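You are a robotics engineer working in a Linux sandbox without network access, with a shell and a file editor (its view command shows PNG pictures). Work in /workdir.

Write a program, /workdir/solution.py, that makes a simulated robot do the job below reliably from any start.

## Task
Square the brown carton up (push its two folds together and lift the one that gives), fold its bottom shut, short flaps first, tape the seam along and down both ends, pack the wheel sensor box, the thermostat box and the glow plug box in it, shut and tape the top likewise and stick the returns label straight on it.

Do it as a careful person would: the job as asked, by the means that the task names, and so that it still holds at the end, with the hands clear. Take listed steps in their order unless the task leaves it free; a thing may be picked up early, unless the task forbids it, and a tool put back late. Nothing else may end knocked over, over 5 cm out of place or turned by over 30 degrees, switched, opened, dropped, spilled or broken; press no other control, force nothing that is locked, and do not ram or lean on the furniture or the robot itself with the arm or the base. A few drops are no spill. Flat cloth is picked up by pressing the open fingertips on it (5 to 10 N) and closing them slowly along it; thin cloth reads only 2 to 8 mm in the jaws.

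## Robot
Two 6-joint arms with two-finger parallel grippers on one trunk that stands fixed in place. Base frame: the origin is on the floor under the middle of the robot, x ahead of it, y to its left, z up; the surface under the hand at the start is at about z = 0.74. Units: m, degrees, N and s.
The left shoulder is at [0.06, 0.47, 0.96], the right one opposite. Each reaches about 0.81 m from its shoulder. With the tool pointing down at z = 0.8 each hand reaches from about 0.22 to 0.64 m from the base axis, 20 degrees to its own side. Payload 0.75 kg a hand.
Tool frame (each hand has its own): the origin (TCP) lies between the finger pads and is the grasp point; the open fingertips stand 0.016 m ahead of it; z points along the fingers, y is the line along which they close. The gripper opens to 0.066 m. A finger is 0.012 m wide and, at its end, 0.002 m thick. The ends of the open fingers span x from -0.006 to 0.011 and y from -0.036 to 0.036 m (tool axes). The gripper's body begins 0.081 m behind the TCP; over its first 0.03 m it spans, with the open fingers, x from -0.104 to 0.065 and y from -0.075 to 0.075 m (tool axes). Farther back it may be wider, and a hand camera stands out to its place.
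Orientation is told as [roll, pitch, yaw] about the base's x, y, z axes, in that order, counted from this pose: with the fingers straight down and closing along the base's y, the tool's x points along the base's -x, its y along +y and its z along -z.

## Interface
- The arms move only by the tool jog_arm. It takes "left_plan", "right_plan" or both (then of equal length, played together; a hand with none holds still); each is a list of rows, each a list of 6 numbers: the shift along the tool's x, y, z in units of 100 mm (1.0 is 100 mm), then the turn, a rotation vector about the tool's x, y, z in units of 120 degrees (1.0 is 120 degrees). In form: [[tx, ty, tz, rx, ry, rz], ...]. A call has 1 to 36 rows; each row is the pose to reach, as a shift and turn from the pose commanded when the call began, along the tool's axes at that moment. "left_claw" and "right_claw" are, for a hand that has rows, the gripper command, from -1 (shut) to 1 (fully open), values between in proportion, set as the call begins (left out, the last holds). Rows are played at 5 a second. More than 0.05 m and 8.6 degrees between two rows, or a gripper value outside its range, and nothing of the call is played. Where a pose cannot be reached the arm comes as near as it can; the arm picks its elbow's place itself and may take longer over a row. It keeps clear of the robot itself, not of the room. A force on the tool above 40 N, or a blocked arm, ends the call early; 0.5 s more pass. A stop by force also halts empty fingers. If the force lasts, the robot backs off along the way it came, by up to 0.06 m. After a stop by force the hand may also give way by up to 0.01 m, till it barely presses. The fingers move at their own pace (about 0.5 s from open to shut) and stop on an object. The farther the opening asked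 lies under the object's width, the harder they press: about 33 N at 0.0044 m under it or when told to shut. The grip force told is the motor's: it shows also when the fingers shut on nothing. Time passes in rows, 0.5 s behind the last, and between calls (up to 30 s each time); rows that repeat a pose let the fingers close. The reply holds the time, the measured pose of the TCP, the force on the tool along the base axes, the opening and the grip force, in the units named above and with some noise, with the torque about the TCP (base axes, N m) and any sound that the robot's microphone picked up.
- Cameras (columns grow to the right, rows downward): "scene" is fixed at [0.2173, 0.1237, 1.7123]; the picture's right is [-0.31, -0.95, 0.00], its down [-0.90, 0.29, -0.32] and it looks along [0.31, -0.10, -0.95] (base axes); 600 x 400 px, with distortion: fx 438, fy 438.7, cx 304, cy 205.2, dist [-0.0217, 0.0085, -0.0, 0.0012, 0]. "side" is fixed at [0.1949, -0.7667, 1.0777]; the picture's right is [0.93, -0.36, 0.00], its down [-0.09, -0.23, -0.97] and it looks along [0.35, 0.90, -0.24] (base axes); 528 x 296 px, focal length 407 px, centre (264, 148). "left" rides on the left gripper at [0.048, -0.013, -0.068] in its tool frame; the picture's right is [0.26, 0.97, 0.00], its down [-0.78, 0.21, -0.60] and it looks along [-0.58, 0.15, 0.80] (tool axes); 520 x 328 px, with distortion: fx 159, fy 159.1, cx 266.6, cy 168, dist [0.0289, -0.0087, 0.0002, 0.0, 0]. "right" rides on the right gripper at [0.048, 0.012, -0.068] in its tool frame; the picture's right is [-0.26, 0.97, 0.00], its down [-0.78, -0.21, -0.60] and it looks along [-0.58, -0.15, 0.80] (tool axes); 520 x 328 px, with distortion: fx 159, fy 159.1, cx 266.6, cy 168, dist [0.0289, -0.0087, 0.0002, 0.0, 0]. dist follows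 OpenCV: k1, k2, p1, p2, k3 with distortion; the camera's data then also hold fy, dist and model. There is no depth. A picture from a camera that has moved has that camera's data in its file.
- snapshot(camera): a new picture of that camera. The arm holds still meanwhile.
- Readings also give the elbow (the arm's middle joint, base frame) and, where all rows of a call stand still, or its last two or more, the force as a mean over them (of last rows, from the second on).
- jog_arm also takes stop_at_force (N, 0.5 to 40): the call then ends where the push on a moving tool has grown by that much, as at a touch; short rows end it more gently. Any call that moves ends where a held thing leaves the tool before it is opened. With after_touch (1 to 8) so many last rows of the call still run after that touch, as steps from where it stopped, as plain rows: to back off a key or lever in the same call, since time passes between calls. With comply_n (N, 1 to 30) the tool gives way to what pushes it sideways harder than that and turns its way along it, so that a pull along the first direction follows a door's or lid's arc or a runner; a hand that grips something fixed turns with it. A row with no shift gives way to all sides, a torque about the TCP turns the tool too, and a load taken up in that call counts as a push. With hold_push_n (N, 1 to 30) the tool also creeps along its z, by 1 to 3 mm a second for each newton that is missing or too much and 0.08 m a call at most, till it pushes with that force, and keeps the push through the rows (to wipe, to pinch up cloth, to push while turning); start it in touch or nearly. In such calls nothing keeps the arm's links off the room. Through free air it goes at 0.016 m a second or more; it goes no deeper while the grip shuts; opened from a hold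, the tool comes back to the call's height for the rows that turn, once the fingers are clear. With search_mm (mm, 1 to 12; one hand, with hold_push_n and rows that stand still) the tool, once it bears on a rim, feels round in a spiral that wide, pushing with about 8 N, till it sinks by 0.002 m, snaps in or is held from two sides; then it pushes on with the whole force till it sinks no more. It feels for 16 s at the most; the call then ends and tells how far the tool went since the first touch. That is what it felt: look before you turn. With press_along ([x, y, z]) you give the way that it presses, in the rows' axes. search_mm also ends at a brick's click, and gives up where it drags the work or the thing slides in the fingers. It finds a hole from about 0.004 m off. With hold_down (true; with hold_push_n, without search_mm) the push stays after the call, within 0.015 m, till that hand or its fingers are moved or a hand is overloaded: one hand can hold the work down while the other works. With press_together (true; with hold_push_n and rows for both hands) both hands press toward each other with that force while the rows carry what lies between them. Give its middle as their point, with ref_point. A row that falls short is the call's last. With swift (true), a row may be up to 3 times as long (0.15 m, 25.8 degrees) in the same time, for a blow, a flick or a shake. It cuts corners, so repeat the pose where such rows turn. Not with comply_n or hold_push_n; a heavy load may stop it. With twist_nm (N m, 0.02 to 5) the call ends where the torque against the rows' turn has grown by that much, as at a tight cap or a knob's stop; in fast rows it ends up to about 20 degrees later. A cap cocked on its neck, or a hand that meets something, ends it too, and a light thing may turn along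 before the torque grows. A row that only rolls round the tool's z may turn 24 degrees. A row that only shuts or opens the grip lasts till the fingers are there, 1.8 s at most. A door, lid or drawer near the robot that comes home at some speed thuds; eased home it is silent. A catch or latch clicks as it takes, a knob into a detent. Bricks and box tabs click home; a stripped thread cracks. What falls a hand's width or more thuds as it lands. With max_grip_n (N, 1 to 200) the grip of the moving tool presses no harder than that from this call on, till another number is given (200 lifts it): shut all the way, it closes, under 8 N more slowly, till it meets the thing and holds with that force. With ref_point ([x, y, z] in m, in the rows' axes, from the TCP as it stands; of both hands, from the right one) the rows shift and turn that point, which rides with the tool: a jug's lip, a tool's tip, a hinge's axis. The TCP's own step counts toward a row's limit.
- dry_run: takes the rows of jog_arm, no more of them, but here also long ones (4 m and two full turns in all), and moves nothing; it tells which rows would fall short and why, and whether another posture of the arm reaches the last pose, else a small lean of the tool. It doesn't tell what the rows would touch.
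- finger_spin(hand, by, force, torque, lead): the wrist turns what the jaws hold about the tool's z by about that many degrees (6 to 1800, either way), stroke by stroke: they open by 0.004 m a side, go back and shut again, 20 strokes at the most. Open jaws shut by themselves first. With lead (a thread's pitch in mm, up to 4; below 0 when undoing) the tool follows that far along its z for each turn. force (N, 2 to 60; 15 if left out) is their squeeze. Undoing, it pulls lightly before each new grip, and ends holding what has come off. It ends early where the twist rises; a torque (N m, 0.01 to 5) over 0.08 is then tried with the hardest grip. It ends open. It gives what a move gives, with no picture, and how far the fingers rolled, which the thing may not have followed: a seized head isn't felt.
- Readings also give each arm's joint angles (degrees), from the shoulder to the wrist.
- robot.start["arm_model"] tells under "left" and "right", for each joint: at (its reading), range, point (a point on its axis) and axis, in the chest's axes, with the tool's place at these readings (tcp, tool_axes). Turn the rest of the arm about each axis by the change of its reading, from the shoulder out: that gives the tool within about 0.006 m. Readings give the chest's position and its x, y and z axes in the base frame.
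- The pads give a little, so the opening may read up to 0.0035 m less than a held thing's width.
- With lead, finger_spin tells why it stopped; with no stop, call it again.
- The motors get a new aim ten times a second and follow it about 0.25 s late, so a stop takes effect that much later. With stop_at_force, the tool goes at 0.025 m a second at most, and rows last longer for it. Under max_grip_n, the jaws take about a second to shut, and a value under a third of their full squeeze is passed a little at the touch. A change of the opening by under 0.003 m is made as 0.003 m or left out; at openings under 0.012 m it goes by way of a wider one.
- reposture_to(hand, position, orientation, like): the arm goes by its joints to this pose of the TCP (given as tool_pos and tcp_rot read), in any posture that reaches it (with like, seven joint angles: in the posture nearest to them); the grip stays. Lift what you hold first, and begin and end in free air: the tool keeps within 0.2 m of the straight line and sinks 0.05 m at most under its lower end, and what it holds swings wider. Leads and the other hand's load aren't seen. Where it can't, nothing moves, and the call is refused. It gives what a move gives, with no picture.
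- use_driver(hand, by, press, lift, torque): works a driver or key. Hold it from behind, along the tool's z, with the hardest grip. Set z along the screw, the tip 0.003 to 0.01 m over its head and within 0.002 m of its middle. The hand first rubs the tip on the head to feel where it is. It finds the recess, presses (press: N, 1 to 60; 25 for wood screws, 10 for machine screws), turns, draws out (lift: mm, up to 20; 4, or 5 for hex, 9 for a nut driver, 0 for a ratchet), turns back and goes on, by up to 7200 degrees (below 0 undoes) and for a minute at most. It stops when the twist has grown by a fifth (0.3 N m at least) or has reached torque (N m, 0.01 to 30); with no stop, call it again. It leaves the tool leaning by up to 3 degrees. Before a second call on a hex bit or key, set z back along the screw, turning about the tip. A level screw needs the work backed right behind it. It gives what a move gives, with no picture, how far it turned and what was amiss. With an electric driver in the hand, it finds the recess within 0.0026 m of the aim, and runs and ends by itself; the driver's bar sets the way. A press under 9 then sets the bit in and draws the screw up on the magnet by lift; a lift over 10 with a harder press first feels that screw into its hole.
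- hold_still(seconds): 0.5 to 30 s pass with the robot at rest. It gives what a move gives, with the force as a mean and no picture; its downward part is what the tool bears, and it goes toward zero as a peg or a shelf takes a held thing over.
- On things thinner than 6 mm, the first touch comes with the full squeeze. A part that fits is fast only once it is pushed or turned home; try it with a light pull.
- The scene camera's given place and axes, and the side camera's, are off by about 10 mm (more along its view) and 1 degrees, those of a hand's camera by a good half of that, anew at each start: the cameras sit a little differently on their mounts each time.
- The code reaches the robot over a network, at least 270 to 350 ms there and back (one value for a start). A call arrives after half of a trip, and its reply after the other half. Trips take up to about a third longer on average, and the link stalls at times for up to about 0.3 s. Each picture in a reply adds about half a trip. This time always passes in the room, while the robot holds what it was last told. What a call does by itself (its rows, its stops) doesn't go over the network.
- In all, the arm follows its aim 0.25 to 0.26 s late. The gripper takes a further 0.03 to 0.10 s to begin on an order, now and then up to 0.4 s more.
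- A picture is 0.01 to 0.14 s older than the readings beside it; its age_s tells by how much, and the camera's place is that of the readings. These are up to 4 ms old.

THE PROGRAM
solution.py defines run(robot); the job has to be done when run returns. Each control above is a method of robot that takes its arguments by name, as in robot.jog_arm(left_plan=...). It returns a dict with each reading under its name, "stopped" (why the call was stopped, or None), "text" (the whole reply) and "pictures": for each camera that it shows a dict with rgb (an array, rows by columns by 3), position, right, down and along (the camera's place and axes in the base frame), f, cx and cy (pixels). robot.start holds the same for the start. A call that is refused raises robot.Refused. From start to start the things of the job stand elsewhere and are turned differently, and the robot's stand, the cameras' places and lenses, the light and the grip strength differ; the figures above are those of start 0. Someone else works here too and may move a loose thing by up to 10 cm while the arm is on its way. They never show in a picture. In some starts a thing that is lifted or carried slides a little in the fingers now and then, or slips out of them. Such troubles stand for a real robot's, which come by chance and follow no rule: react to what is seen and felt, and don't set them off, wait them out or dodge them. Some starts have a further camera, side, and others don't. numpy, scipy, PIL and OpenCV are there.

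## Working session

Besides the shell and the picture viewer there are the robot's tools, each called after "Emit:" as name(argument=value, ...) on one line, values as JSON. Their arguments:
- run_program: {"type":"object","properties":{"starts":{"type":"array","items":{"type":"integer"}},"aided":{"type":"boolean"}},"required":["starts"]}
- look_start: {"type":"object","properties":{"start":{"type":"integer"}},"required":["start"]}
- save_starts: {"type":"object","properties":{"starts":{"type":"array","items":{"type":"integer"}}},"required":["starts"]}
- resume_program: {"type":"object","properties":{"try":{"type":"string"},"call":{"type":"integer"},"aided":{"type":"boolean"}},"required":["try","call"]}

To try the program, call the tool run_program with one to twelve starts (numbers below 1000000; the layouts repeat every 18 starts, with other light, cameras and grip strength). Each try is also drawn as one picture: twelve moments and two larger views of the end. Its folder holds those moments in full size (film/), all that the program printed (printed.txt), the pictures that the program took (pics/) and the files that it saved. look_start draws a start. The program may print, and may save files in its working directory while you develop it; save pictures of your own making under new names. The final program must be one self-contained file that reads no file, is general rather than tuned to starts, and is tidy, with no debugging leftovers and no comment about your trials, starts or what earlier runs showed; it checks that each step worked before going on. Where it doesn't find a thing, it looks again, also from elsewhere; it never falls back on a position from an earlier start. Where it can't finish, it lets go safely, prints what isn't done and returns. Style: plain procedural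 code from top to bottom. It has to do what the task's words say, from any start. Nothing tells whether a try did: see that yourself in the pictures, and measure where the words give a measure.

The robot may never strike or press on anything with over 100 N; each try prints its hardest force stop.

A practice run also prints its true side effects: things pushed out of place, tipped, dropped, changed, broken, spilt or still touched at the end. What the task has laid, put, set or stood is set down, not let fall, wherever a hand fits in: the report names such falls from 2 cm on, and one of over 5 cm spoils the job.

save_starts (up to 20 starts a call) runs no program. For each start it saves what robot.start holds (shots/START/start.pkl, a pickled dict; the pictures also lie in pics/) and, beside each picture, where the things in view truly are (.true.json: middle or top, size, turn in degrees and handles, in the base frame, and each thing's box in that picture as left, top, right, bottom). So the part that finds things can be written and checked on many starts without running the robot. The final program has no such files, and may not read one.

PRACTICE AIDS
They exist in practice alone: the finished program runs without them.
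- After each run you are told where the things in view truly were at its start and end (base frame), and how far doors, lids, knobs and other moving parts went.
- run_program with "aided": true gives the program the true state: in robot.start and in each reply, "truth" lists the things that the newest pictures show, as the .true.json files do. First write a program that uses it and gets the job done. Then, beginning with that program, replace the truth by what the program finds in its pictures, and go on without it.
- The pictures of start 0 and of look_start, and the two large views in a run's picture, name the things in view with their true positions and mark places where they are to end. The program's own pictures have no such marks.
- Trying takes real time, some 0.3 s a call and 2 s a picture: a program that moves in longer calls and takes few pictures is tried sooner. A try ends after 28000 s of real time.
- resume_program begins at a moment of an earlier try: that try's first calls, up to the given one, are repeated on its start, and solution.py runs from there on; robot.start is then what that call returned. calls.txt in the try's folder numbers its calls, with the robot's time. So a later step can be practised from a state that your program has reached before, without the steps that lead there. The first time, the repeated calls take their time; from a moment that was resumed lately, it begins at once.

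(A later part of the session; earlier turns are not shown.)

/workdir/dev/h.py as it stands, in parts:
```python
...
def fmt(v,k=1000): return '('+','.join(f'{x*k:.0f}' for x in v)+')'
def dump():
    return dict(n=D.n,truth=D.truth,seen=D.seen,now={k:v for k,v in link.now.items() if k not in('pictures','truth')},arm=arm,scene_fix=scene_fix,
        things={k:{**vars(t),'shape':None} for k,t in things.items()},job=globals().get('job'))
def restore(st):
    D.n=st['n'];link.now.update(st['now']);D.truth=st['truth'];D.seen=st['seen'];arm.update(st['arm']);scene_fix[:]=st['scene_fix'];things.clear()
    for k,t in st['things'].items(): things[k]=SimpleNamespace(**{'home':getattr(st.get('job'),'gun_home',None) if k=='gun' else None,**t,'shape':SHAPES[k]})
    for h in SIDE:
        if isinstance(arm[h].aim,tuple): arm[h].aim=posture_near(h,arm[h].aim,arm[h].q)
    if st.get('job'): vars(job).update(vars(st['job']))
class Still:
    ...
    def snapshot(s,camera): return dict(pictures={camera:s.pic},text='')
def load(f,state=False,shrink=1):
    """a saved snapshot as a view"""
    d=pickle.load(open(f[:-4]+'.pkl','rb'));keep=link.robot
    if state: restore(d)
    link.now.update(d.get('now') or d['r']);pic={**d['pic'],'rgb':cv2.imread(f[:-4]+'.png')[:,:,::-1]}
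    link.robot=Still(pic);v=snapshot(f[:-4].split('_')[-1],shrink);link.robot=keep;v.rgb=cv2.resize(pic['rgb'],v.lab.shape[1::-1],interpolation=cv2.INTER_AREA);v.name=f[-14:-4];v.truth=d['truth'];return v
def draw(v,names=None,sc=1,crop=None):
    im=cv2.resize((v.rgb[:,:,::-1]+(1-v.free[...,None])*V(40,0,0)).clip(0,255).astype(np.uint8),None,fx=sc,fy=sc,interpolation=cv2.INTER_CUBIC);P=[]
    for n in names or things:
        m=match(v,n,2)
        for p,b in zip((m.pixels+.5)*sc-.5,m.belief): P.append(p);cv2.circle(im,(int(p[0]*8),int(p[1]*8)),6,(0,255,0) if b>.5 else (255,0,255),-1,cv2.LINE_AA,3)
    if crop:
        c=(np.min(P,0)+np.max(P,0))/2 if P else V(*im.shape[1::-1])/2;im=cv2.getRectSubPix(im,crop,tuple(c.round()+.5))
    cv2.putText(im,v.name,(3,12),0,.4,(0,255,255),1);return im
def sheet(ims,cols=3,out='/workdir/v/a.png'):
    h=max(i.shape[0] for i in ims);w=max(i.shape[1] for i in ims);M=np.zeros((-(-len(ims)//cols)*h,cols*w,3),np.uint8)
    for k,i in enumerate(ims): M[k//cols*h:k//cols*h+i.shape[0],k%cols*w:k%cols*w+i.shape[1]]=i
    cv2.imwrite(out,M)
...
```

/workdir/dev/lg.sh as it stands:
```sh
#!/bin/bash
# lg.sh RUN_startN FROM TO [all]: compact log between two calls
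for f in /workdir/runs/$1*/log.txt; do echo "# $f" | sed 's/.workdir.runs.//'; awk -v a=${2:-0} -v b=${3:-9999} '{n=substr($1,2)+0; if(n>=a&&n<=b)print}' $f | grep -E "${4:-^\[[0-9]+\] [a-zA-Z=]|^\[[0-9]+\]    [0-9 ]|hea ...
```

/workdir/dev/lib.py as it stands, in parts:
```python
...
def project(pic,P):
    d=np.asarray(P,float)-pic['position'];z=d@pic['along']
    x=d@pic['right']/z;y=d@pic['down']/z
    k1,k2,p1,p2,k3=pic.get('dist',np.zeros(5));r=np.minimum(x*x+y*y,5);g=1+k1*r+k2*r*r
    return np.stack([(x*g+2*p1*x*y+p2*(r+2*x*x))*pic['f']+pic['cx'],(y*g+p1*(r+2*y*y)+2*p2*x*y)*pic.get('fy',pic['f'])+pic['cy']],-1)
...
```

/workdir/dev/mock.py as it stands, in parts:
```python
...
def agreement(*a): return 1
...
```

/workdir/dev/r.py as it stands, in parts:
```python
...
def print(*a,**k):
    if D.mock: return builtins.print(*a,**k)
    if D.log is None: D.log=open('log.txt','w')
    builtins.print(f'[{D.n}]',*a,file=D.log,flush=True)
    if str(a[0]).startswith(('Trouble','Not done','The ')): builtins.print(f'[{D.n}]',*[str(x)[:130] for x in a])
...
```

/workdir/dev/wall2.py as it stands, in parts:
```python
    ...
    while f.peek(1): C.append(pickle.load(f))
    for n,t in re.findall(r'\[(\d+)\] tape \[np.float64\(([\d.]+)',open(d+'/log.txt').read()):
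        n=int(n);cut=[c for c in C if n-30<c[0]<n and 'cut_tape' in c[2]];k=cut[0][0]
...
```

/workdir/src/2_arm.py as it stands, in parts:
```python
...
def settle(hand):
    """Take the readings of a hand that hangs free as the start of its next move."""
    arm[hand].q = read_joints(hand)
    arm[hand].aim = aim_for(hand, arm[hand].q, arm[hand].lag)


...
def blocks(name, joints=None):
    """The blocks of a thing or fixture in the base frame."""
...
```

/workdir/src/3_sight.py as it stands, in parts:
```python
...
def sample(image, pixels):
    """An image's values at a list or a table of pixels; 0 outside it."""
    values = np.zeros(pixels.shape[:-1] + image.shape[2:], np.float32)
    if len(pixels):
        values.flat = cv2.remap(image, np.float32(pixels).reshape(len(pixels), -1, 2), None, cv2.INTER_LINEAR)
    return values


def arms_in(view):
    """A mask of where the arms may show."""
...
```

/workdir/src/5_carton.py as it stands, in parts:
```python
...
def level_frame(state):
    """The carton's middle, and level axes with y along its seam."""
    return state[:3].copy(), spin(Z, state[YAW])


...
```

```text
truly, at the start (base frame, m): brown carton middle [0.383, 0.058, 0.742], turned -67.0 degrees; wheel sensor box middle [0.275, 0.307, 0.758], turned -81.0 degrees; brown carton inside top [0.342, 0.041, 0.828], turned -67.0 degrees; thermostat box middle [0.401, 0.259, 0.76], turned -73.0 degrees; glow plug box middle [0.406, 0.43, 0.754], turned 145.0 degrees; returns label middle [0.309, -0.347, 0.815], turned -80.0 degrees; brown carton back bottom flap middle [0.362, -0.135, 0.752], turned to 0.0 degrees (shut 90.0, open 0.0); brown carton front bottom flap middle [0.296, 0.022, 0.742], turned to 0.0 degrees (shut 90.0, open 0.0); brown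 carton left bottom flap middle [0.286, 0.056, 0.749], turned to 0.0 degrees (shut 90.0, open 0.0); brown carton right bottom flap middle [0.379, -0.166, 0.745], turned to -0.0 degrees (shut 90.0, open 0.0); brown carton back wall middle [0.449, -0.099, 0.752], turned to 178.0 degrees (shut 90.0, open 0.0); brown carton left wall middle [0.369, 0.09, 0.749], turned to 2.0 degrees (shut 90.0, open 0.0); brown carton left top flap middle [0.452, 0.125, 0.749], turned to 0.0 degrees (shut 90.0, open 0.0); brown carton front top flap middle [0.469, 0.094, 0.742], turned to 0.0 degrees (shut 90.0, open 0.0); brown carton back top flap middle [0.535, -0.062, 0.752], turned to 0.0 degrees (shut 90.0, open 0.0); label feeder middle [0.335, -0.343, 0.777], turned -80.0 degrees
truly, at the end (base frame, m): brown carton middle [0.383, 0.058, 0.742], turned -67.0 degrees; wheel sensor box middle [0.275, 0.307, 0.758], turned -81.0 degrees; brown carton inside top [0.342, 0.041, 0.828], turned -67.0 degrees; thermostat box middle [0.401, 0.259, 0.76], turned -73.0 degrees; glow plug box middle [0.406, 0.43, 0.754], turned 145.0 degrees; returns label middle [0.309, -0.347, 0.815], turned -80.0 degrees; label feeder middle [0.335, -0.343, 0.777], turned -80.0 degrees; red tape gun middle [0.5, -0.415, 0.769], turned -94.0 degrees; brown carton right bottom flap middle [0.379, -0.166, 0.745], turned to -0.0 degrees (shut 90.0, open 0.0); brown carton back bottom flap middle [0.362, -0.135, 0.752], turned to 0.0 degrees (shut 90.0, open 0.0)
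truly, parts that move: brown carton back bottom flap turns from 90 (shut) to 0 (open) degrees: 0 at the start, 0 to 0 on the way, 0 at the end; brown carton front bottom flap turns from 90 (shut) to 0 (open) degrees: 0 at the start, 0 to 0 on the way, 0 at the end; brown carton left bottom flap turns from 90 (shut) to 0 (open) degrees: 0 at the start, 0 to 0 on the way, 0 at the end; brown carton right bottom flap turns from 90 (shut) to 0 (open) degrees: -0 at the start, -0 to -0 on the way, -0 at the end; brown carton back wall turns from 90 (shut) to 0 (open) degrees: 178 at the start, 178 to 178 on the way, 178 at the end; brown carton left wall turns from 90 (shut) to 0 (open) degrees: 2 at the start, 2 to 2 on the way, 2 at the end; brown carton left top flap turns from 90 (shut) to 0 (open) degrees: 0 at the start, 0 to 0 on the way, 0 at the end; brown carton front top flap turns from 90 (shut) to 0 (open) degrees: 0 at the start, 0 to 0 on the way, 0 at the end
[55] Trouble while finding the things: the cameras do not agree on where the things are.
[109] Trouble while finding the things: the cameras do not agree on where the things are.
[163] Trouble while finding the things: the cameras do not agree on where the things are.
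[217] Trouble while finding the things: the cameras do not agree on where the things are.
[218] Not done: finding the things, squaring the carton, standing it bottom up, folding the bottom's short flaps, shutting and taping the bottom,

start 264: the program ran to its end; ended at 815 s after 335 calls; force stops 0; side effects: returns sensor was dropped, not set down; wheel sensor box was let fall 11 cm into its place; picture: runs/099_start264/film.png
truly, at the start (base frame, m): wheel sensor box middle [0.428, 0.38, 0.758], turned -163.0 degrees; brown carton inside top [0.435, 0.065, 0.828], turned -90.0 degrees; thermostat box middle [0.455, 0.254, 0.76], turned 81.0 degrees; glow plug box middle [0.575, 0.259, 0.754], turned -76.0 degrees; returns label middle [0.405, -0.33, 0.815], turned -90.0 degrees; brown carton back bottom flap middle [0.386, -0.105, 0.752], turned to 0.0 degrees (shut 90.0, open 0.0); brown carton right bottom flap middle [0.39, -0.14, 0.745], turned to -0.0 degrees (shut 90.0, open 0.0); brown carton back wall middle [0.48, -0.105, 0.752], turned to 178.0 degrees (shut 90.0, open 0.0); brown carton front bottom flap middle [0.386, 0.065, 0.742], turned to 0.0 degrees (shut 90.0, open 0.0); brown carton left bottom flap middle [0.39, 0.1, 0.749], turned to 0.0 degrees (shut 90.0, open 0.0); label feeder middle [0.431, -0.33, 0.777], turned -90.0 degrees; brown carton back top flap middle [0.574, -0.105, 0.752], turned to 0.0 degrees (shut 90.0, open 0.0); brown carton left wall middle [0.48, 0.1, 0.749], turned to 2.0 degrees (shut 90.0, open 0.0); brown carton front top flap middle [0.574, 0.065, 0.742], turned to 0.0 degrees (shut 90.0, open 0.0); brown carton left top flap middle [0.57, 0.1, 0.749], turned to 0.0 degrees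 (shut 90.0, open 0.0)
truly, at the end (base frame, m): brown carton middle [0.505, 0.002, 0.792], turned -54.0 degrees; wheel sensor box middle [0.526, 0.267, 0.766], turned -108.0 degrees; brown carton inside top [0.435, -0.049, 0.748], turned -54.0 degrees; thermostat box middle [0.448, 0.311, 0.76], turned 91.0 degrees; glow plug box middle [0.582, 0.32, 0.754], turned -82.0 degrees; returns label middle [0.405, -0.33, 0.815], turned -90.0 degrees; label feeder middle [0.431, -0.33, 0.777], turned -90.0 degrees; brown carton back top flap middle [0.368, -0.105, 0.886], turned to 0.4 degrees (shut 90.0, open 0.0); brown carton right top flap middle [0.508, -0.15, 0.882], turned to 0.4 degrees (shut 90.0, open 0.0); brown carton back wall middle [0.368, -0.105, 0.792], turned to 91.9 degrees (shut 90.0, open 0.0)
truly, parts that move: brown carton back bottom flap turns from 90 (shut) to 0 (open) degrees: 0 at the start, 0 to 90.3 on the way, 90.2 at the end; brown carton right bottom flap turns from 90 (shut) to 0 (open) degrees: -0 at the start, -0.6 to 147.1 on the way, 89.9 at the end; brown carton back wall turns from 90 (shut) to 0 (open) degrees: 178 at the start, 45 to 178 on the way, 91.9 at the end; brown carton front bottom flap turns from 90 (shut) to 0 (open) degrees: 0 at the start, -0.9 to 90.3 on the way, 90.1 at the end; brown carton left bottom flap turns from 90 (shut) to 0 (open) degrees: 0 at the start, -0.5 to 145.9 on the way, 89.9 at the end; brown carton back top flap turns from 90 (shut) to 0 (open) degrees: 0 at the start, -3.5 to 1.2 on the way, 0.4 at the end; brown carton left wall turns from 90 (shut) to 0 (open) degrees: 2 at the start, 2 to 135 on the way, 88.1 at the end; brown carton front top flap turns from 90 (shut) to 0 (open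) degrees: 0 at the start, 0 to 13.2 on the way, 0.5 at the end
[283] Trouble while packing the wheel sensor box: stopped in row 1 (left hand): the held thing left the tool; the commanded pose is now 
[298] Trouble while packing the wheel sensor box: stopped in row 9 (left hand): the held thing left the tool; the commanded pose is now 
[316] Trouble while packing the wheel sensor box: the wheel sensor box is not seen where it should be.
[333] Trouble while packing the wheel sensor box: the wheel sensor box is not seen where it should be.
[335] Not done: packing the wheel sensor box, packing the thermostat box, packing the glow plug box, centring the boxes, folding the top's short f

start 265: the program ran to its end; ended at 1229 s after 485 calls; force stops 0; side effects: none; picture: runs/099_start265/film.png
truly, at the start (base frame, m): wheel sensor box middle [0.371, 0.366, 0.758], turned -170.0 degrees; brown carton inside top [0.435, 0.065, 0.828], turned -90.0 degrees; thermostat box middle [0.494, 0.252, 0.76], turned -161.0 degrees; glow plug box middle [0.635, 0.346, 0.754], turned -85.0 degrees; returns label middle [0.405, -0.33, 0.815], turned -90.0 degrees; brown carton back bottom flap middle [0.386, -0.105, 0.752], turned to 0.0 degrees (shut 90.0, open 0.0); brown carton left bottom flap middle [0.39, 0.1, 0.749], turned to 0.0 degrees (shut 90.0, open 0.0); brown carton front bottom flap middle [0.386, 0.065, 0.742], turned to 0.0 degrees (shut 90.0, open 0.0); brown carton left wall middle [0.48, 0.1, 0.749], turned to 2.0 degrees (shut 90.0, open 0.0); brown carton back wall middle [0.48, -0.105, 0.752], turned to 178.0 degrees (shut 90.0, open 0.0); brown carton left top flap middle [0.57, 0.1, 0.749], turned to 0.0 degrees (shut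 90.0, open 0.0); brown carton front top flap middle [0.574, 0.065, 0.742], turned to 0.0 degrees (shut 90.0, open 0.0); brown carton back top flap middle [0.574, -0.105, 0.752], turned to 0.0 degrees (shut 90.0, open 0.0); brown carton right top flap middle [0.57, -0.14, 0.745], turned to -0.0 degrees (shut 90.0, open 0.0); label feeder middle [0.431, -0.33, 0.777], turned -90.0 degrees
truly, at the end (base frame, m): brown carton middle [0.509, 0.0, 0.792], turned -55.0 degrees; wheel sensor box middle [0.394, -0.089, 0.765], turned 125.0 degrees; brown carton inside top [0.439, -0.05, 0.748], turned -55.0 degrees; thermostat box middle [0.485, -0.015, 0.765], turned 125.0 degrees; glow plug box middle [0.439, -0.054, 0.761], turned -54.0 degrees; returns label middle [0.406, -0.077, 0.846], turned -143.0 degrees; label feeder middle [0.431, -0.33, 0.777], turned -90.0 degrees; brown carton back wall middle [0.371, -0.105, 0.792], turned to 92.2 degrees (shut 90.0, open 0.0); red tape gun middle [0.622, -0.417, 0.769], turned -98.0 degrees
truly, parts that move: brown carton back bottom flap turns from 90 (shut) to 0 (open) degrees: 0 at the start, 0 to 90.3 on the way, 90 at the end; brown carton left bottom flap turns from 90 (shut) to 0 (open) degrees: 0 at the start, -1.4 to 152.1 on the way, 89.7 at the end; brown carton front bottom flap turns from 90 (shut) to 0 (open) degrees: 0 at the start, 0 to 90.3 on the way, 90 at the end; brown carton left wall turns from 90 (shut) to 0 (open) degrees: 2 at the start, 2 to 135 on the way, 87.8 at the end; brown carton back wall turns from 90 (shut) to 0 (open) degrees: 178 at the start, 45 to 178 on the way, 92.2 at the end; brown carton left top flap turns from 90 (shut) to 0 (open) degrees: 0 at the start, 0 to 150.3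 on the way, 91.4 at the end; brown carton front top flap turns from 90 (shut) to 0 (open) degrees: 0 at the start, -1.7 to 90.3 on the way, 90.2 at the end; brown carton back top flap turns from 90 (shut) to 0 (open) degrees: 0 at the start, -3 to 90.3 on the way, 90.2 at the end
[485] The carton is packed, taped and labelled.

start 266: the program ran to its end; ended at 1247 s after 477 calls; force stops 0; side effects: none; picture: runs/099_start266/film.png
truly, at the start (base frame, m): brown carton middle [0.471, 0.049, 0.742], turned -95.0 degrees; wheel sensor box middle [0.401, 0.359, 0.758], turned -11.0 degrees; brown carton inside top [0.427, 0.053, 0.828], turned -95.0 degrees; thermostat box middle [0.42, 0.247, 0.76], turned 171.0 degrees; glow plug box middle [0.532, 0.361, 0.754], turned -124.0 degrees; returns label middle [0.415, -0.321, 0.815], turned -92.0 degrees; brown carton back bottom flap middle [0.362, -0.112, 0.752], turned to 0.0 degrees (shut 90.0, open 0.0); brown carton right bottom flap middle [0.362, -0.147, 0.745], turned to -0.0 degrees (shut 90.0, open 0.0); brown carton back wall middle [0.455, -0.12, 0.752], turned to 178.0 degrees (shut 90.0, open 0.0); brown carton front bottom flap middle [0.378, 0.058, 0.742], turned to 0.0 degrees (shut 90.0, open 0.0); brown carton left bottom flap middle [0.385, 0.092, 0.749], turned to 0.0 degrees (shut 90.0, open 0.0); brown carton left wall middle [0.475, 0.084, 0.749], turned to 2.0 degrees (shut 90.0, open 0.0); brown carton back top flap middle [0.549, -0.129, 0.752], turned to 0.0 degrees (shut 90.0, open 0.0); label feeder middle [0.441, -0.322, 0.777], turned -92.0 degrees; brown carton front top flap middle [0.565, 0.04, 0.742], turned to 0.0 degrees (shut 90.0, open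 0.0); brown carton left top flap middle [0.564, 0.075, 0.749], turned to 0.0 degrees (shut 90.0, open 0.0)
truly, at the end (base frame, m): brown carton middle [0.513, -0.011, 0.792], turned -55.0 degrees; wheel sensor box middle [0.399, -0.097, 0.765], turned -55.0 degrees; brown carton inside top [0.442, -0.061, 0.748], turned -55.0 degrees; thermostat box middle [0.485, -0.029, 0.765], turned 125.0 degrees; glow plug box middle [0.44, -0.062, 0.761], turned 125.0 degrees; returns label middle [0.409, -0.088, 0.845], turned -143.0 degrees; label feeder middle [0.441, -0.322, 0.777], turned -92.0 degrees; brown carton back wall middle [0.373, -0.114, 0.792], turned to 91.4 degrees (shut 90.0, open 0.0); brown carton back top flap middle [0.408, -0.089, 0.843], turned to 90.2 degrees (shut 90.0, open 0.0)
truly, parts that move: brown carton back bottom flap turns from 90 (shut) to 0 (open) degrees: 0 at the start, 0 to 90.3 on the way, 90 at the end; brown carton right bottom flap turns from 90 (shut) to 0 (open) degrees: -0 at the start, -0.7 to 147 on the way, 89.7 at the end; brown carton back wall turns from 90 (shut) to 0 (open) degrees: 178 at the start, 45 to 178 on the way, 91.4 at the end; brown carton front bottom flap turns from 90 (shut) to 0 (open) degrees: 0 at the start, -0.4 to 90.3 on the way, 90 at the end; brown carton left bottom flap turns from 90 (shut) to 0 (open) degrees: 0 at the start, -2.7 to 153.1 on the way, 89.7 at the end; brown carton left wall turns from 90 (shut) to 0 (open) degrees: 2 at the start, 2 to 135 on the way, 88.6 at the end; brown carton back top flap turns from 90 (shut) to 0 (open) degrees: 0 at the start, -3.1 to 90.3 on the way, 90.2 at the end; brown carton front top flap turns from 90 (shut) to 0 (open) degrees: 0 at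 the start, -0.8 to 90.3 on the way, 90.2 at the end
[477] The carton is packed, taped and labelled.

start 267: the program ran to its end; ended at 1347 s after 524 calls; force stops 0; side effects: none; picture: runs/099_start267/film.png
truly, at the start (base frame, m): wheel sensor box middle [0.404, 0.362, 0.758], turned 173.0 degrees; brown carton inside top [0.435, 0.065, 0.828], turned -90.0 degrees; thermostat box middle [0.462, 0.237, 0.76], turned 87.0 degrees; glow plug box middle [0.627, 0.277, 0.754], turned -83.0 degrees; returns label middle [0.405, -0.33, 0.815], turned -90.0 degrees; brown carton back bottom flap middle [0.386, -0.105, 0.752], turned to 0.0 degrees (shut 90.0, open 0.0); brown carton front bottom flap middle [0.386, 0.065, 0.742], turned to 0.0 degrees (shut 90.0, open 0.0); brown carton back wall middle [0.48, -0.105, 0.752], turned to 178.0 degrees (shut 90.0, open 0.0); brown carton left bottom flap middle [0.39, 0.1, 0.749], turned to 0.0 degrees (shut 90.0, open 0.0); brown carton left wall middle [0.48, 0.1, 0.749], turned to 2.0 degrees (shut 90.0, open 0.0); brown carton back top flap middle [0.574, -0.105, 0.752], turned to 0.0 degrees (shut 90.0, open 0.0); brown carton right top flap middle [0.57, -0.14, 0.745], turned to -0.0 degrees (shut 90.0, open 0.0); brown carton front top flap middle [0.574, 0.065, 0.742], turned to 0.0 degrees (shut 90.0, open 0.0); brown carton left top flap middle [0.57, 0.1, 0.749], turned to 0.0 degrees (shut 90.0, open 0.0); label feeder middle [0.431, -0.33, 0.777], turned -90.0 degrees
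truly, at the end (base frame, m): brown carton middle [0.503, -0.007, 0.792], turned -54.0 degrees; thermostat box middle [0.474, -0.025, 0.765], turned -53.0 degrees; glow plug box middle [0.433, -0.063, 0.761], turned -55.0 degrees; returns label middle [0.402, -0.087, 0.845], turned -142.0 degrees; label feeder middle [0.431, -0.33, 0.777], turned -90.0 degrees; brown carton back wall middle [0.367, -0.115, 0.792], turned to 92.2 degrees (shut 90.0, open 0.0); brown carton back top flap middle [0.402, -0.089, 0.843], turned to 90.2 degrees (shut 90.0, open 0.0)
truly, parts that move: brown carton back bottom flap turns from 90 (shut) to 0 (open) degrees: 0 at the start, -0.1 to 90.3 on the way, 90 at the end; brown carton front bottom flap turns from 90 (shut) to 0 (open) degrees: 0 at the start, -0.5 to 90.3 on the way, 90 at the end; brown carton back wall turns from 90 (shut) to 0 (open) degrees: 178 at the start, 45.3 to 178 on the way, 92.2 at the end; brown carton left bottom flap turns from 90 (shut) to 0 (open) degrees: 0 at the start, -1.6 to 152.5 on the way, 89.7 at the end; brown carton left wall turns from 90 (shut) to 0 (open) degrees: 2 at the start, 2 to 134.7 on the way, 87.8 at the end; brown carton back top flap turns from 90 (shut) to 0 (open) degrees: 0 at the start, -3.3 to 90.3 on the way, 90.2 at the end; brown carton right top flap turns from 90 (shut) to 0 (open) degrees: -0 at the start, -1.4 to 146.4 on the way, 90 at the end; brown carton front top flap turns from 90 (shut) to 0 (open) degrees: 0 at the start, -2.7 to 90.3 on the way, 90.2 at the end
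[297] Trouble while packing the wheel sensor box: stopped in row 4 (left hand): the held thing left the tool; the commanded pose is now 
[372] Trouble while packing the glow plug box: the glow plug box does not get down to the carton's floor.
[383] Trouble while packing the glow plug box: the glow plug box does not get down to the carton's floor.
[524] The carton is packed, taped and labelled.

start 268: the program ran to its end; ended at 1485 s after 563 calls; force stops 0; side effects: none; picture: runs/099_start268/film.png
truly, at the start (base frame, m): wheel sensor box middle [0.377, 0.229, 0.758], turned 0.0 degrees; brown carton inside top [0.435, 0.065, 0.828], turned -90.0 degrees; thermostat box middle [0.437, 0.324, 0.76], turned -152.0 degrees; glow plug box middle [0.59, 0.281, 0.754], turned -174.0 degrees; returns label middle [0.405, -0.33, 0.815], turned -90.0 degrees; brown carton left bottom flap middle [0.39, 0.1, 0.749], turned to 0.0 degrees (shut 90.0, open 0.0); brown carton back bottom flap middle [0.386, -0.105, 0.752], turned to 0.0 degrees (shut 90.0, open 0.0); brown carton front bottom flap middle [0.386, 0.065, 0.742], turned to 0.0 degrees (shut 90.0, open 0.0); brown carton left wall middle [0.48, 0.1, 0.749], turned to 2.0 degrees (shut 90.0, open 0.0); brown carton back wall middle [0.48, -0.105, 0.752], turned to 178.0 degrees (shut 90.0, open 0.0); brown carton left top flap middle [0.57, 0.1, 0.749], turned to 0.0 degrees (shut 90.0, open 0.0); brown carton front top flap middle [0.574, 0.065, 0.742], turned to 0.0 degrees (shut 90.0, open 0.0); brown carton back top flap middle [0.574, -0.105, 0.752], turned to 0.0 degrees (shut 90.0, open 0.0); label feeder middle [0.431, -0.33, 0.777], turned -90.0 degrees; brown carton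 right top flap middle [0.57, -0.14, 0.745], turned to -0.0 degrees (shut 90.0, open 0.0)
truly, at the end (base frame, m): brown carton middle [0.513, 0.011, 0.792], turned -56.0 degrees; returns label middle [0.405, -0.33, 0.815], turned -90.0 degrees; label feeder middle [0.431, -0.33, 0.777], turned -90.0 degrees
truly, parts that move: brown carton left bottom flap turns from 90 (shut) to 0 (open) degrees: 0 at the start, -1.3 to 151.6 on the way, 89.7 at the end; brown carton back bottom flap turns from 90 (shut) to 0 (open) degrees: 0 at the start, -1.4 to 90.3 on the way, 90 at the end; brown carton front bottom flap turns from 90 (shut) to 0 (open) degrees: 0 at the start, -4.5 to 90.3 on the way, 90 at the end; brown carton left wall turns from 90 (shut) to 0 (open) degrees: 2 at the start, 2 to 135 on the way, 87.8 at the end; brown carton back wall turns from 90 (shut) to 0 (open) degrees: 178 at the start, 45 to 178 on the way, 92.2 at the end; brown carton left top flap turns from 90 (shut) to 0 (open) degrees: 0 at the start, -0.6 to 152.5 on the way, 92.8 at the end; brown carton front top flap turns from 90 (shut) to 0 (open) degrees: 0 at the start, -0.9 to 90.3 on the way, 90.3 at the end; brown carton back top flap turns from 90 (shut) to 0 (open) degrees: 0 at the start, -3.2 to 90.3 on the way, 90.3 at the end
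[86] Trouble while squaring the carton: the carton is not seen where it should be.
[145] Trouble while standing it bottom up: the carton is not seen where it should be.
[165] Trouble while folding the bottom's short flaps: a short flap springs up again.
[482] Trouble while shutting and taping the top: stopped in row 7 (right hand): the held thing left the tool; the commanded pose is now 
[511] Trouble while shutting and taping the top: the right hand has no room or reach for its work.
[535] Trouble while shutting and taping the top: the right hand has no room or reach for its work.
[559] Trouble while shutting and taping the top: the right hand has no room or reach for its work.
[563] Not done: shutting and taping the top, sticking the label on, taking the hands clear
```

```bash
cd /workdir; dev/lg.sh 099_start263 0 60 | cut -c1-150; cat > dev/sv.py <<'EOF'
"""agreement of each thing after the survey"""
exec(open('/workdir/dev/h.py').read())
for d in sorted(sum((glob.glob(f'/workdir/runs/{r}*') for r in sys.argv[1:]),[])):
    c=sorted(glob.glob(d+'/cp_t5?.pkl')+glob.glob(d+'/cp_t4?.pkl')) or [d+'/cp_1.pkl']
    st=pickle.load(open(c[0],'rb'));restore(st)
    vs=[load(f) for f in sorted(glob.glob(d+'/s0*.png')) if int(f.split('/')[-1][1:4])<=st['n']];restore(st)
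    things.pop('feeder',None)
    print(d[-3:],len(vs),*[f'{agreement(vs,n):.2f}' for n in things],end=' | ')
EOF
python3 dev/sv.py 099 098_start245
```

```text
# 099_start263/log.txt
[3] carton s 0.92 (424,-37,747) 0 90 22 2 |
[3] gun s 0.89 (503,-434,769) 85 | true-est (-3,19,0) yaw 1 tilt 0
[3] label s 0.84 (311,-363,815) 8 | true-est (-2,16,0) yaw 2 tilt 0
[3] leaflet s 0.93 (646,50,740) -8
[3] wheel sensor s 0.85 (287,293,758) -82 | true-est (-12,14,0) yaw 1 tilt 0
[3] thermostat s 0.85 (412,242,760) -76 | true-est (-11,17,0) yaw 3 tilt 0
[3] glow plug s 0.84 (420,414,754) -35 | true-est (-14,16,0) yaw -0 tilt 0
[51] raised at survey:146
[51] == cp t51 t=120
[55] state (419,-20,747) 0 90 22 2 |
[55] Trouble while finding the things: the cameras do not agree on where the things are.
[57] carton s 0.92 (419,-20,747) 0 90 22 2 |
[57] gun s 0.89 (502,-416,769) 86 | true-est (-2,1,0) yaw 0 tilt 0
[57] label s 0.84 (311,-348,815) 9 | true-est (-2,1,0) yaw 1 tilt 0
[57] leaflet s 0.95 (640,69,740) -7
[57] wheel sensor s 0.85 (280,309,758) -84 | true-est (-5,-2,0) yaw 3 tilt 0
[57] thermostat s 0.84 (405,260,760) -75 | true-est (-4,-1,0) yaw 2 tilt 0
[57] glow plug s 0.83 (411,432,754) -34 | true-est (-5,-2,0) yaw -1 tilt 0
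245 19 0.91 0.81 0.86 0.94 0.80 0.43 0.75 | 209 19 0.89 0.76 0.83 0.92 0.86 0.83 0.83 | 254 19 0.91 0.84 0.80 0.92 0.88 0.90 0.91 | 255 19 0.91 0.79 0.81 0.91 0.93 0.90 0.83 | 256 19 0.89 0.79 0.79 0.95 0.87 0.91 0.91 | 258 19 0.90 0.81 0.85 0.95 0.80 0.92 0.82 | 261 19 0.89 0.76 0.78 0.87 0.87 0.90 0.87 | 263 19 0.90 0.74 0.42 0.53 0.57 0.70 0.45 | 264 19 0.90 0.81 0.83 0.94 0.89 0.91 0.89 | 265 19 0.89 0.81 0.76 0.91 0.85 0.88 0.83 | 266 19 0.90 0.83 0.83 0.89 0.88 0.91 0.90 | 267 19 0.88 0.79 0.81 0.66 0.86 0.81 0.82 | 268 19 0.88 0.73 0.83 0.91 0.81 0.88 0.88 | 
```

```bash
cd /workdir && cat > /tmp/a.py <<'EOF'
exec(open('/workdir/dev/h.py').read())
for r in ('099_start209','098_start245','099_start263'):
    d='/workdir/runs/'+r
    st=pickle.load(open((glob.glob(d+'/cp_t5?.pkl') or [d+'/cp_1.pkl'])[0],'rb'));restore(st)
    vs=[load(f) for f in sorted(glob.glob(d+'/s0*.png')) if int(f.split('/')[-1][1:4])<=st['n']];restore(st)
    things.pop('feeder',None)
    print(r,*[fmt(arm[h].fix,10) for h in SIDE],fmt(scene_fix,10))
    for c in ('scene','left','right'): print(c,*[f'{agreement([v for v in vs if v.camera==c],n):.2f}' for n in things])
sheet([draw(vs[i]) for i in (1,3,4,10,12,13)],3)
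EOF
python3 /tmp/a.py
```

```text
099_start209 (14,7,-9,-37,-2,-25,-56,-36,70,-3,-6,1) (-4,0,1,6,-4,-31,52,-54,18,-3,-3,-0) (-17,-86,59,2,2,9)
scene 0.92 0.88 0.82 0.94 0.84 0.86 0.87
left 0.86 0.58 0.72 0.85 0.77 0.78 0.81
right 0.91 0.84 0.86 0.94 0.85 0.85 0.73
098_start245 (14,6,-8,-37,-2,-24,51,59,17,1,-2,0) (-4,0,1,5,-5,-28,-32,-35,6,3,-1,-0) (26,-107,12,4,11,-1)
scene 0.92 0.89 0.86 0.95 0.82 0.84 0.84
left 0.90 0.75 0.80 0.95 0.71 0.61 0.86
right 0.91 0.80 0.81 0.91 0.81 0.02 0.52
099_start263 (14,6,-9,-37,-3,-18,5,22,-53,2,-3,0) (-5,0,1,5,-4,-30,-8,5,101,-0,-6,-1) (-40,-126,-17,-6,-6,-5)
scene 0.92 0.89 0.83 0.95 0.86 0.85 0.83
left 0.88 0.58 0.00 0.00 0.09 0.51 0.12
right 0.91 0.80 0.83 0.90 0.82 0.87 0.76
```

View /workdir/v/a.png

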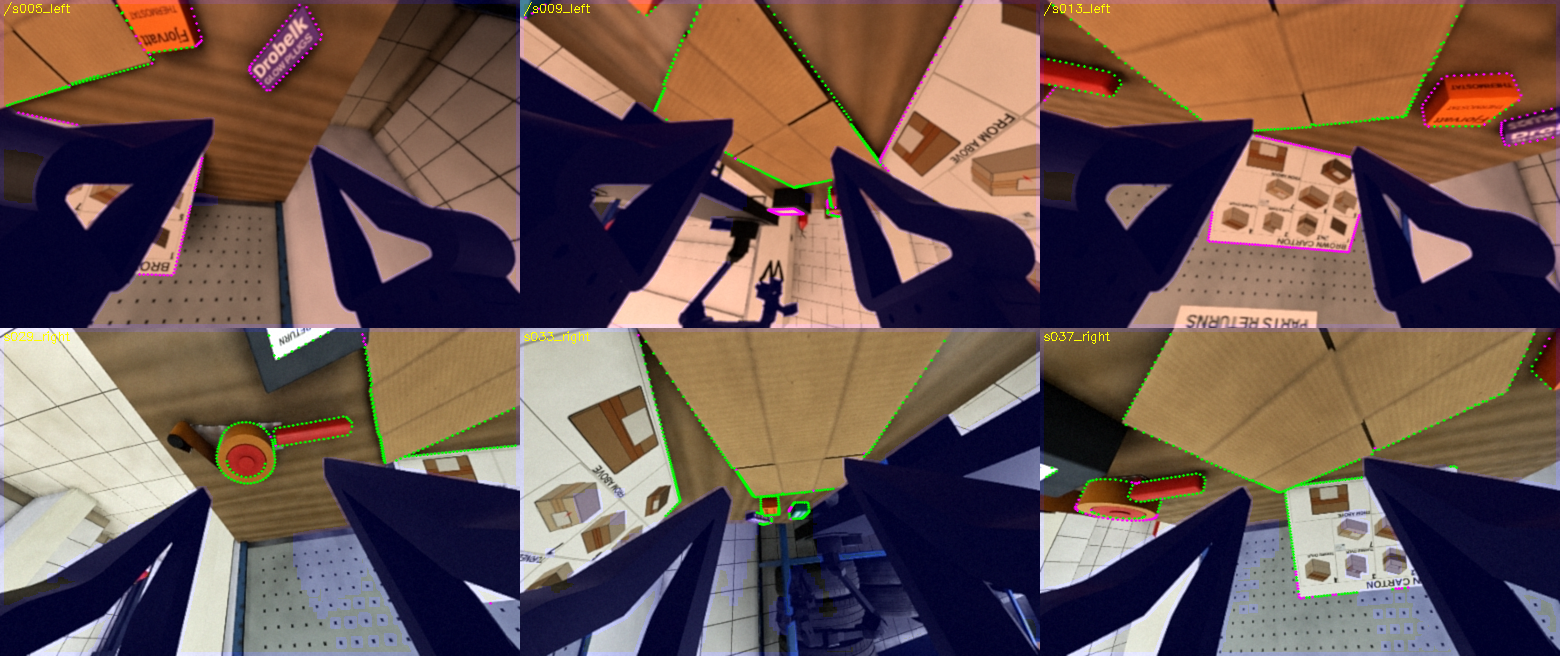

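```bash
cd /workdir && cat > /tmp/a.py <<'EOF'
exec(open('/workdir/dev/h.py').read())
G=np.array(list(product(np.linspace(.33,.62,30),np.linspace(-.5,.5,100),[BENCH])))
def chroma(p): return np.median(np.log(p[:,[0,2]]/p[:,[1]]),0)
def old(rgb):
    rgb=cv2.GaussianBlur(np.float32(rgb)/255,(0,0),.6);w=rgb[cv2.inRange(cv2.cvtColor(rgb, cv2.COLOR_RGB2HSV), (20, 0.25, 0.2), (60, 0.62, 1)) > 0]
    return chroma(np.median(w,0)[None]) if w.size>rgb.size/20 else chroma(BROWN[None])
res={}
for d in sorted(glob.glob('/workdir/runs/09[6-9]_*')):
    st=pickle.load(open((glob.glob(d+'/cp_t5?.pkl') or [d+'/cp_1.pkl'])[0],'rb'));restore(st)
    vs=[load(f) for f in sorted(glob.glob(d+'/s0*.png')) if int(f.split('/')[-1][1:4])<=st['n']];restore(st)
    m,a=level_frame(things['carton'].state);C=m+np.array(list(product(np.linspace(-.12,.12,20),np.linspace(-.18,.18,30),[.005])))@a.T
    L=blocks('leaflet')[0];W=L.middle+(np.array(list(product(np.linspace(-.9,.9,20),np.linspace(-.9,.9,20),[0])))*L.half)@L.axes.T
    for cam in('scene','left','right'):
        card=[];o=[];wh=[];g=[]
        for v in vs:
            if v.camera==cam:
                im=cv2.GaussianBlur(np.float32(v.rgb),(0,0),1)+1e-3
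                for P,out in((C,card),(W,wh),(G,g)):
                    px=project(v,P);p=sample(im,px)[(sample(1-arms_in(v),px)>.9)&((P-eye(v)[0])@eye(v)[1][:,2]>.03)]
                    if len(p)>100: out.append(chroma(p))
                o.append(old(v.rgb))
        res[d[-3:],cam]=[np.array(x) for x in(card,wh,g,o)]
pickle.dump(res,open('/tmp/wb.pkl','wb'))
EOF
python3 /tmp/a.py; cat > /tmp/b.py <<'EOF'
import pickle,numpy as np
np.set_printoptions(precision=2,suppress=True)
res=pickle.load(open('/tmp/wb.pkl','rb'))
for cam in('scene','left','right'):
    R=[(k,v) for k,v in res.items() if k[1]==cam and len(v[1])]
    card=np.array([v[0].mean(0) for k,v in R]);print(cam,'card',card.mean(0),card.std(0),card.min(0),card.max(0),'within',np.mean([v[0].std(0) for k,v in R],0))
    for name,x in(('white-card',[np.median(v[1],0) for k,v in R]),('grid0-card',[v[2][0] for k,v in R]),('old-card',[np.median(v[3],0) for k,v in R])):
        x=np.array(x)-card;print('  ',name,x.mean(0),x.std(0),x.min(0),x.max(0))
print(np.log([1/.8,.53/.8]),res['263','left'][0].mean(0),res['263','left'][3].mean(0))
EOF
python3 /tmp/b.py
```

```text
scene card [ 0.22 -0.43] [0.03 0.03] [ 0.13 -0.5 ] [ 0.27 -0.37] within [0. 0.]
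   white-card [-0.22  0.37] [0.01 0.01] [-0.24  0.35] [-0.19  0.39]
   grid0-card [-0.01  0.04] [0.01 0.01] [-0.03  0.01] [-0.    0.09]
   old-card [-0.01  0.05] [0.01 0.01] [-0.04  0.03] [0.   0.09]
left card [ 0.23 -0.43] [0.05 0.04] [ 0.15 -0.61] [ 0.5  -0.36] within [0.01 0.01]
   white-card [-0.22  0.37] [0.01 0.01] [-0.23  0.35] [-0.2   0.41]
   grid0-card [-0.01  0.03] [0.01 0.01] [-0.02  0.01] [0.01 0.05]
   old-card [-0.02  0.05] [0.04 0.06] [-0.24  0.02] [-0.    0.41]
right card [ 0.23 -0.43] [0.03 0.03] [ 0.13 -0.5 ] [ 0.27 -0.33] within [0.01 0.01]
   white-card [-0.23  0.38] [0.01 0.01] [-0.25  0.36] [-0.21  0.41]
   grid0-card [-0.02  0.05] [0.02 0.02] [-0.06  0.01] [0.01 0.11]
   old-card [-0.02  0.05] [0.01 0.01] [-0.03  0.01] [-0.    0.06]
[ 0.22 -0.41] [ 0.5  -0.61] [ 0.29 -0.23]
```

Emit:
save_starts(starts=[1000,1001,1002,1003,1004,1005,1006,1007,1008,1009,1010,1011,1012,1013,1014,1015,1016,1017,1018,1019])

```text
shots/1000: start.pkl, pics/000_scene.true.json, pics/000_right.true.json, pics/000_left.true.json, pics/000_side.true.json
shots/1001: start.pkl, pics/000_scene.true.json, pics/000_right.true.json, pics/000_left.true.json, pics/000_side.true.json
shots/1002: start.pkl, pics/000_scene.true.json, pics/000_right.true.json, pics/000_left.true.json, pics/000_side.true.json
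shots/1003: start.pkl, pics/000_scene.true.json, pics/000_right.true.json, pics/000_left.true.json, pics/000_side.true.json
shots/1004: start.pkl, pics/000_scene.true.json, pics/000_right.true.json, pics/000_left.true.json, pics/000_side.true.json
shots/1005: start.pkl, pics/000_scene.true.json, pics/000_right.true.json, pics/000_left.true.json, pics/000_side.true.json
shots/1006: start.pkl, pics/000_scene.true.json, pics/000_right.true.json, pics/000_left.true.json, pics/000_side.true.json
shots/1007: start.pkl, pics/000_scene.true.json, pics/000_right.true.json, pics/000_left.true.json, pics/000_side.true.json
shots/1008: start.pkl, pics/000_scene.true.json, pics/000_right.true.json, pics/000_left.true.json, pics/000_side.true.json
shots/1009: start.pkl, pics/000_scene.true.json, pics/000_right.true.json, pics/000_left.true.json, pics/000_side.true.json
shots/1010: start.pkl, pics/000_scene.true.json, pics/000_right.true.json, pics/000_left.true.json, pics/000_side.true.json
shots/1011: start.pkl, pics/000_scene.true.json, pics/000_right.true.json, pics/000_left.true.json, pics/000_side.true.json
shots/1012: start.pkl, pics/000_scene.true.json, pics/000_right.true.json, pics/000_left.true.json, pics/000_side.true.json
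shots/1013: start.pkl, pics/000_scene.true.json, pics/000_right.true.json, pics/000_left.true.json, pics/000_side.true.json
shots/1014: start.pkl, pics/000_scene.true.json, pics/000_right.true.json, pics/000_left.true.json, pics/000_side.true.json
shots/1015: start.pkl, pics/000_scene.true.json, pics/000_right.true.json, pics/000_left.true.json, pics/000_side.true.json
shots/1016: start.pkl, pics/000_scene.true.json, pics/000_right.true.json, pics/000_left.true.json, pics/000_side.true.json
shots/1017: start.pkl, pics/000_scene.true.json, pics/000_right.true.json, pics/000_left.true.json, pics/000_side.true.json
shots/1018: start.pkl, pics/000_scene.true.json, pics/000_right.true.json, pics/000_left.true.json, pics/000_side.true.json
shots/1019: start.pkl, pics/000_scene.true.json, pics/000_right.true.json, pics/000_left.true.json, pics/000_side.true.json
```

Emit:
save_starts(starts=[1020,1021,1022,1023,1024,1025,1026,1027,1028,1029,1030,1031,1032,1033,1034,1035,1036,1037,1038,1039])

```text
shots/1020: start.pkl, pics/000_scene.true.json, pics/000_right.true.json, pics/000_left.true.json, pics/000_side.true.json
shots/1021: start.pkl, pics/000_scene.true.json, pics/000_right.true.json, pics/000_left.true.json, pics/000_side.true.json
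shots/1022: start.pkl, pics/000_scene.true.json, pics/000_right.true.json, pics/000_left.true.json, pics/000_side.true.json
shots/1023: start.pkl, pics/000_scene.true.json, pics/000_right.true.json, pics/000_left.true.json, pics/000_side.true.json
shots/1024: start.pkl, pics/000_scene.true.json, pics/000_right.true.json, pics/000_left.true.json, pics/000_side.true.json
shots/1025: start.pkl, pics/000_scene.true.json, pics/000_right.true.json, pics/000_left.true.json, pics/000_side.true.json
shots/1026: start.pkl, pics/000_scene.true.json, pics/000_right.true.json, pics/000_left.true.json, pics/000_side.true.json
shots/1027: start.pkl, pics/000_scene.true.json, pics/000_right.true.json, pics/000_left.true.json, pics/000_side.true.json
shots/1028: start.pkl, pics/000_scene.true.json, pics/000_right.true.json, pics/000_left.true.json, pics/000_side.true.json
shots/1029: start.pkl, pics/000_scene.true.json, pics/000_right.true.json, pics/000_left.true.json, pics/000_side.true.json
shots/1030: start.pkl, pics/000_scene.true.json, pics/000_right.true.json, pics/000_left.true.json, pics/000_side.true.json
shots/1031: start.pkl, pics/000_scene.true.json, pics/000_right.true.json, pics/000_left.true.json, pics/000_side.true.json
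shots/1032: start.pkl, pics/000_scene.true.json, pics/000_right.true.json, pics/000_left.true.json, pics/000_side.true.json
shots/1033: start.pkl, pics/000_scene.true.json, pics/000_right.true.json, pics/000_left.true.json, pics/000_side.true.json
shots/1034: start.pkl, pics/000_scene.true.json, pics/000_right.true.json, pics/000_left.true.json, pics/000_side.true.json
shots/1035: start.pkl, pics/000_scene.true.json, pics/000_right.true.json, pics/000_left.true.json, pics/000_side.true.json
shots/1036: start.pkl, pics/000_scene.true.json, pics/000_right.true.json, pics/000_left.true.json, pics/000_side.true.json
shots/1037: start.pkl, pics/000_scene.true.json, pics/000_right.true.json, pics/000_left.true.json, pics/000_side.true.json
shots/1038: start.pkl, pics/000_scene.true.json, pics/000_right.true.json, pics/000_left.true.json, pics/000_side.true.json
shots/1039: start.pkl, pics/000_scene.true.json, pics/000_right.true.json, pics/000_left.true.json, pics/000_side.true.json
```

Emit:
save_starts(starts=[1040,1041,1042,1043,1044,1045,1046,1047,1048,1049,1050,1051,1052,1053,1054,1055,1056,1057,1058,263])

```text
shots/1040: start.pkl, pics/000_scene.true.json, pics/000_right.true.json, pics/000_left.true.json, pics/000_side.true.json
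shots/1041: start.pkl, pics/000_scene.true.json, pics/000_right.true.json, pics/000_left.true.json, pics/000_side.true.json
shots/1042: start.pkl, pics/000_scene.true.json, pics/000_right.true.json, pics/000_left.true.json, pics/000_side.true.json
shots/1043: start.pkl, pics/000_scene.true.json, pics/000_right.true.json, pics/000_left.true.json, pics/000_side.true.json
shots/1044: start.pkl, pics/000_scene.true.json, pics/000_right.true.json, pics/000_left.true.json, pics/000_side.true.json
shots/1045: start.pkl, pics/000_scene.true.json, pics/000_right.true.json, pics/000_left.true.json, pics/000_side.true.json
shots/1046: start.pkl, pics/000_scene.true.json, pics/000_right.true.json, pics/000_left.true.json, pics/000_side.true.json
shots/1047: start.pkl, pics/000_scene.true.json, pics/000_right.true.json, pics/000_left.true.json, pics/000_side.true.json
shots/1048: start.pkl, pics/000_scene.true.json, pics/000_right.true.json, pics/000_left.true.json, pics/000_side.true.json
shots/1049: start.pkl, pics/000_scene.true.json, pics/000_right.true.json, pics/000_left.true.json, pics/000_side.true.json
shots/1050: start.pkl, pics/000_scene.true.json, pics/000_right.true.json, pics/000_left.true.json, pics/000_side.true.json
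shots/1051: start.pkl, pics/000_scene.true.json, pics/000_right.true.json, pics/000_left.true.json, pics/000_side.true.json
shots/1052: start.pkl, pics/000_scene.true.json, pics/000_right.true.json, pics/000_left.true.json, pics/000_side.true.json
shots/1053: start.pkl, pics/000_scene.true.json, pics/000_right.true.json, pics/000_left.true.json, pics/000_side.true.json
shots/1054: start.pkl, pics/000_scene.true.json, pics/000_right.true.json, pics/000_left.true.json, pics/000_side.true.json
shots/1055: start.pkl, pics/000_scene.true.json, pics/000_right.true.json, pics/000_left.true.json, pics/000_side.true.json
shots/1056: start.pkl, pics/000_scene.true.json, pics/000_right.true.json, pics/000_left.true.json, pics/000_side.true.json
shots/1057: start.pkl, pics/000_scene.true.json, pics/000_right.true.json, pics/000_left.true.json, pics/000_side.true.json
shots/1058: start.pkl, pics/000_scene.true.json, pics/000_right.true.json, pics/000_left.true.json, pics/000_side.true.json
shots/263: start.pkl, pics/000_scene.true.json, pics/000_right.true.json, pics/000_left.true.json, pics/000_side.true.json
```

```bash
cd /workdir && cat > /tmp/a.py <<'EOF'
exec(open('/workdir/dev/h.py').read())
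G=np.array(list(product(np.linspace(.33,.62,30),np.linspace(-.5,.5,100),[BENCH])))
R=[]
for f in sorted(glob.glob('/workdir/shots/*/start.pkl')):
    s=pickle.load(open(f,'rb'));link.now.update(s)
    for h in SIDE: settle(h)
    for c in ('scene','left','right'):
        link.robot=Still(s['pictures'][c]);v=snapshot(c);raw=np.float32(s['pictures'][c]['rgb'])/255;im=cv2.GaussianBlur(raw,(0,0),1)+1e-3
        px=project(v,G);p=sample(im,px)[(sample(1-arms_in(v),px)>.9)&((G-eye(v)[0])@eye(v)[1][:,2]>.03)]
        ch=np.median(np.log(p[:,[0,2]]/p[:,[1]]),0)-[.21,-.39]
        noise=np.median(abs(raw-cv2.blur(raw,(3,3))))*255
        R.append((f.split('/')[-2],c,len(p),*ch,np.median(p[:,1]),noise,raw))
for c in ('scene','left','right'):
    A=np.array([r[2:7] for r in R if r[1]==c]);print(c,len(A),'\n',np.percentile(A,[0,3,50,97,100],axis=0).T.round(2))
R.sort(key=lambda r:-np.hypot(r[3],r[4]));print([(r[0],r[1],round(r[3],2),round(r[4],2)) for r in R[:6]])
EOF
python3 /tmp/a.py 2>&1 | sed 's/np.float64//g'
```

```text
scene 78 
 [[ 967.   1519.74 2024.5  2638.73 2788.  ]
 [  -0.05   -0.04    0.01    0.05    0.09]
 [  -0.07   -0.05   -0.01    0.05    0.1 ]
 [   0.3     0.33    0.39    0.49    0.52]
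 [   0.56    0.67    1.      1.67    1.78]]
left 78 
 [[ 732.    740.34  915.5  1109.07 1135.  ]
 [  -0.16   -0.04    0.01    0.08    0.29]
 [  -0.21   -0.07   -0.01    0.06    0.12]
 [   0.27    0.3     0.36    0.45    0.49]
 [   0.56    0.59    0.89    1.56    1.78]]
right 78 
 [[ 441.    446.41  839.   1107.83 1179.  ]
 [  -0.05   -0.04    0.02    0.09    0.3 ]
 [  -0.26   -0.08   -0.04    0.      0.01]
 [   0.36    0.37    0.45    0.55    0.58]
 [   0.56    0.59    1.      1.56    1.78]]
[('1010', 'right', (0.3), (-0.26)), ('263', 'left', (0.29), (-0.21)), ('10', 'left', (-0.16), (0.12)), ('1055', 'left', (0.12), (-0.1)), ('1002', 'right', (0.09), (-0.11)), ('9', 'right', (0.1), (-0.08))]
```

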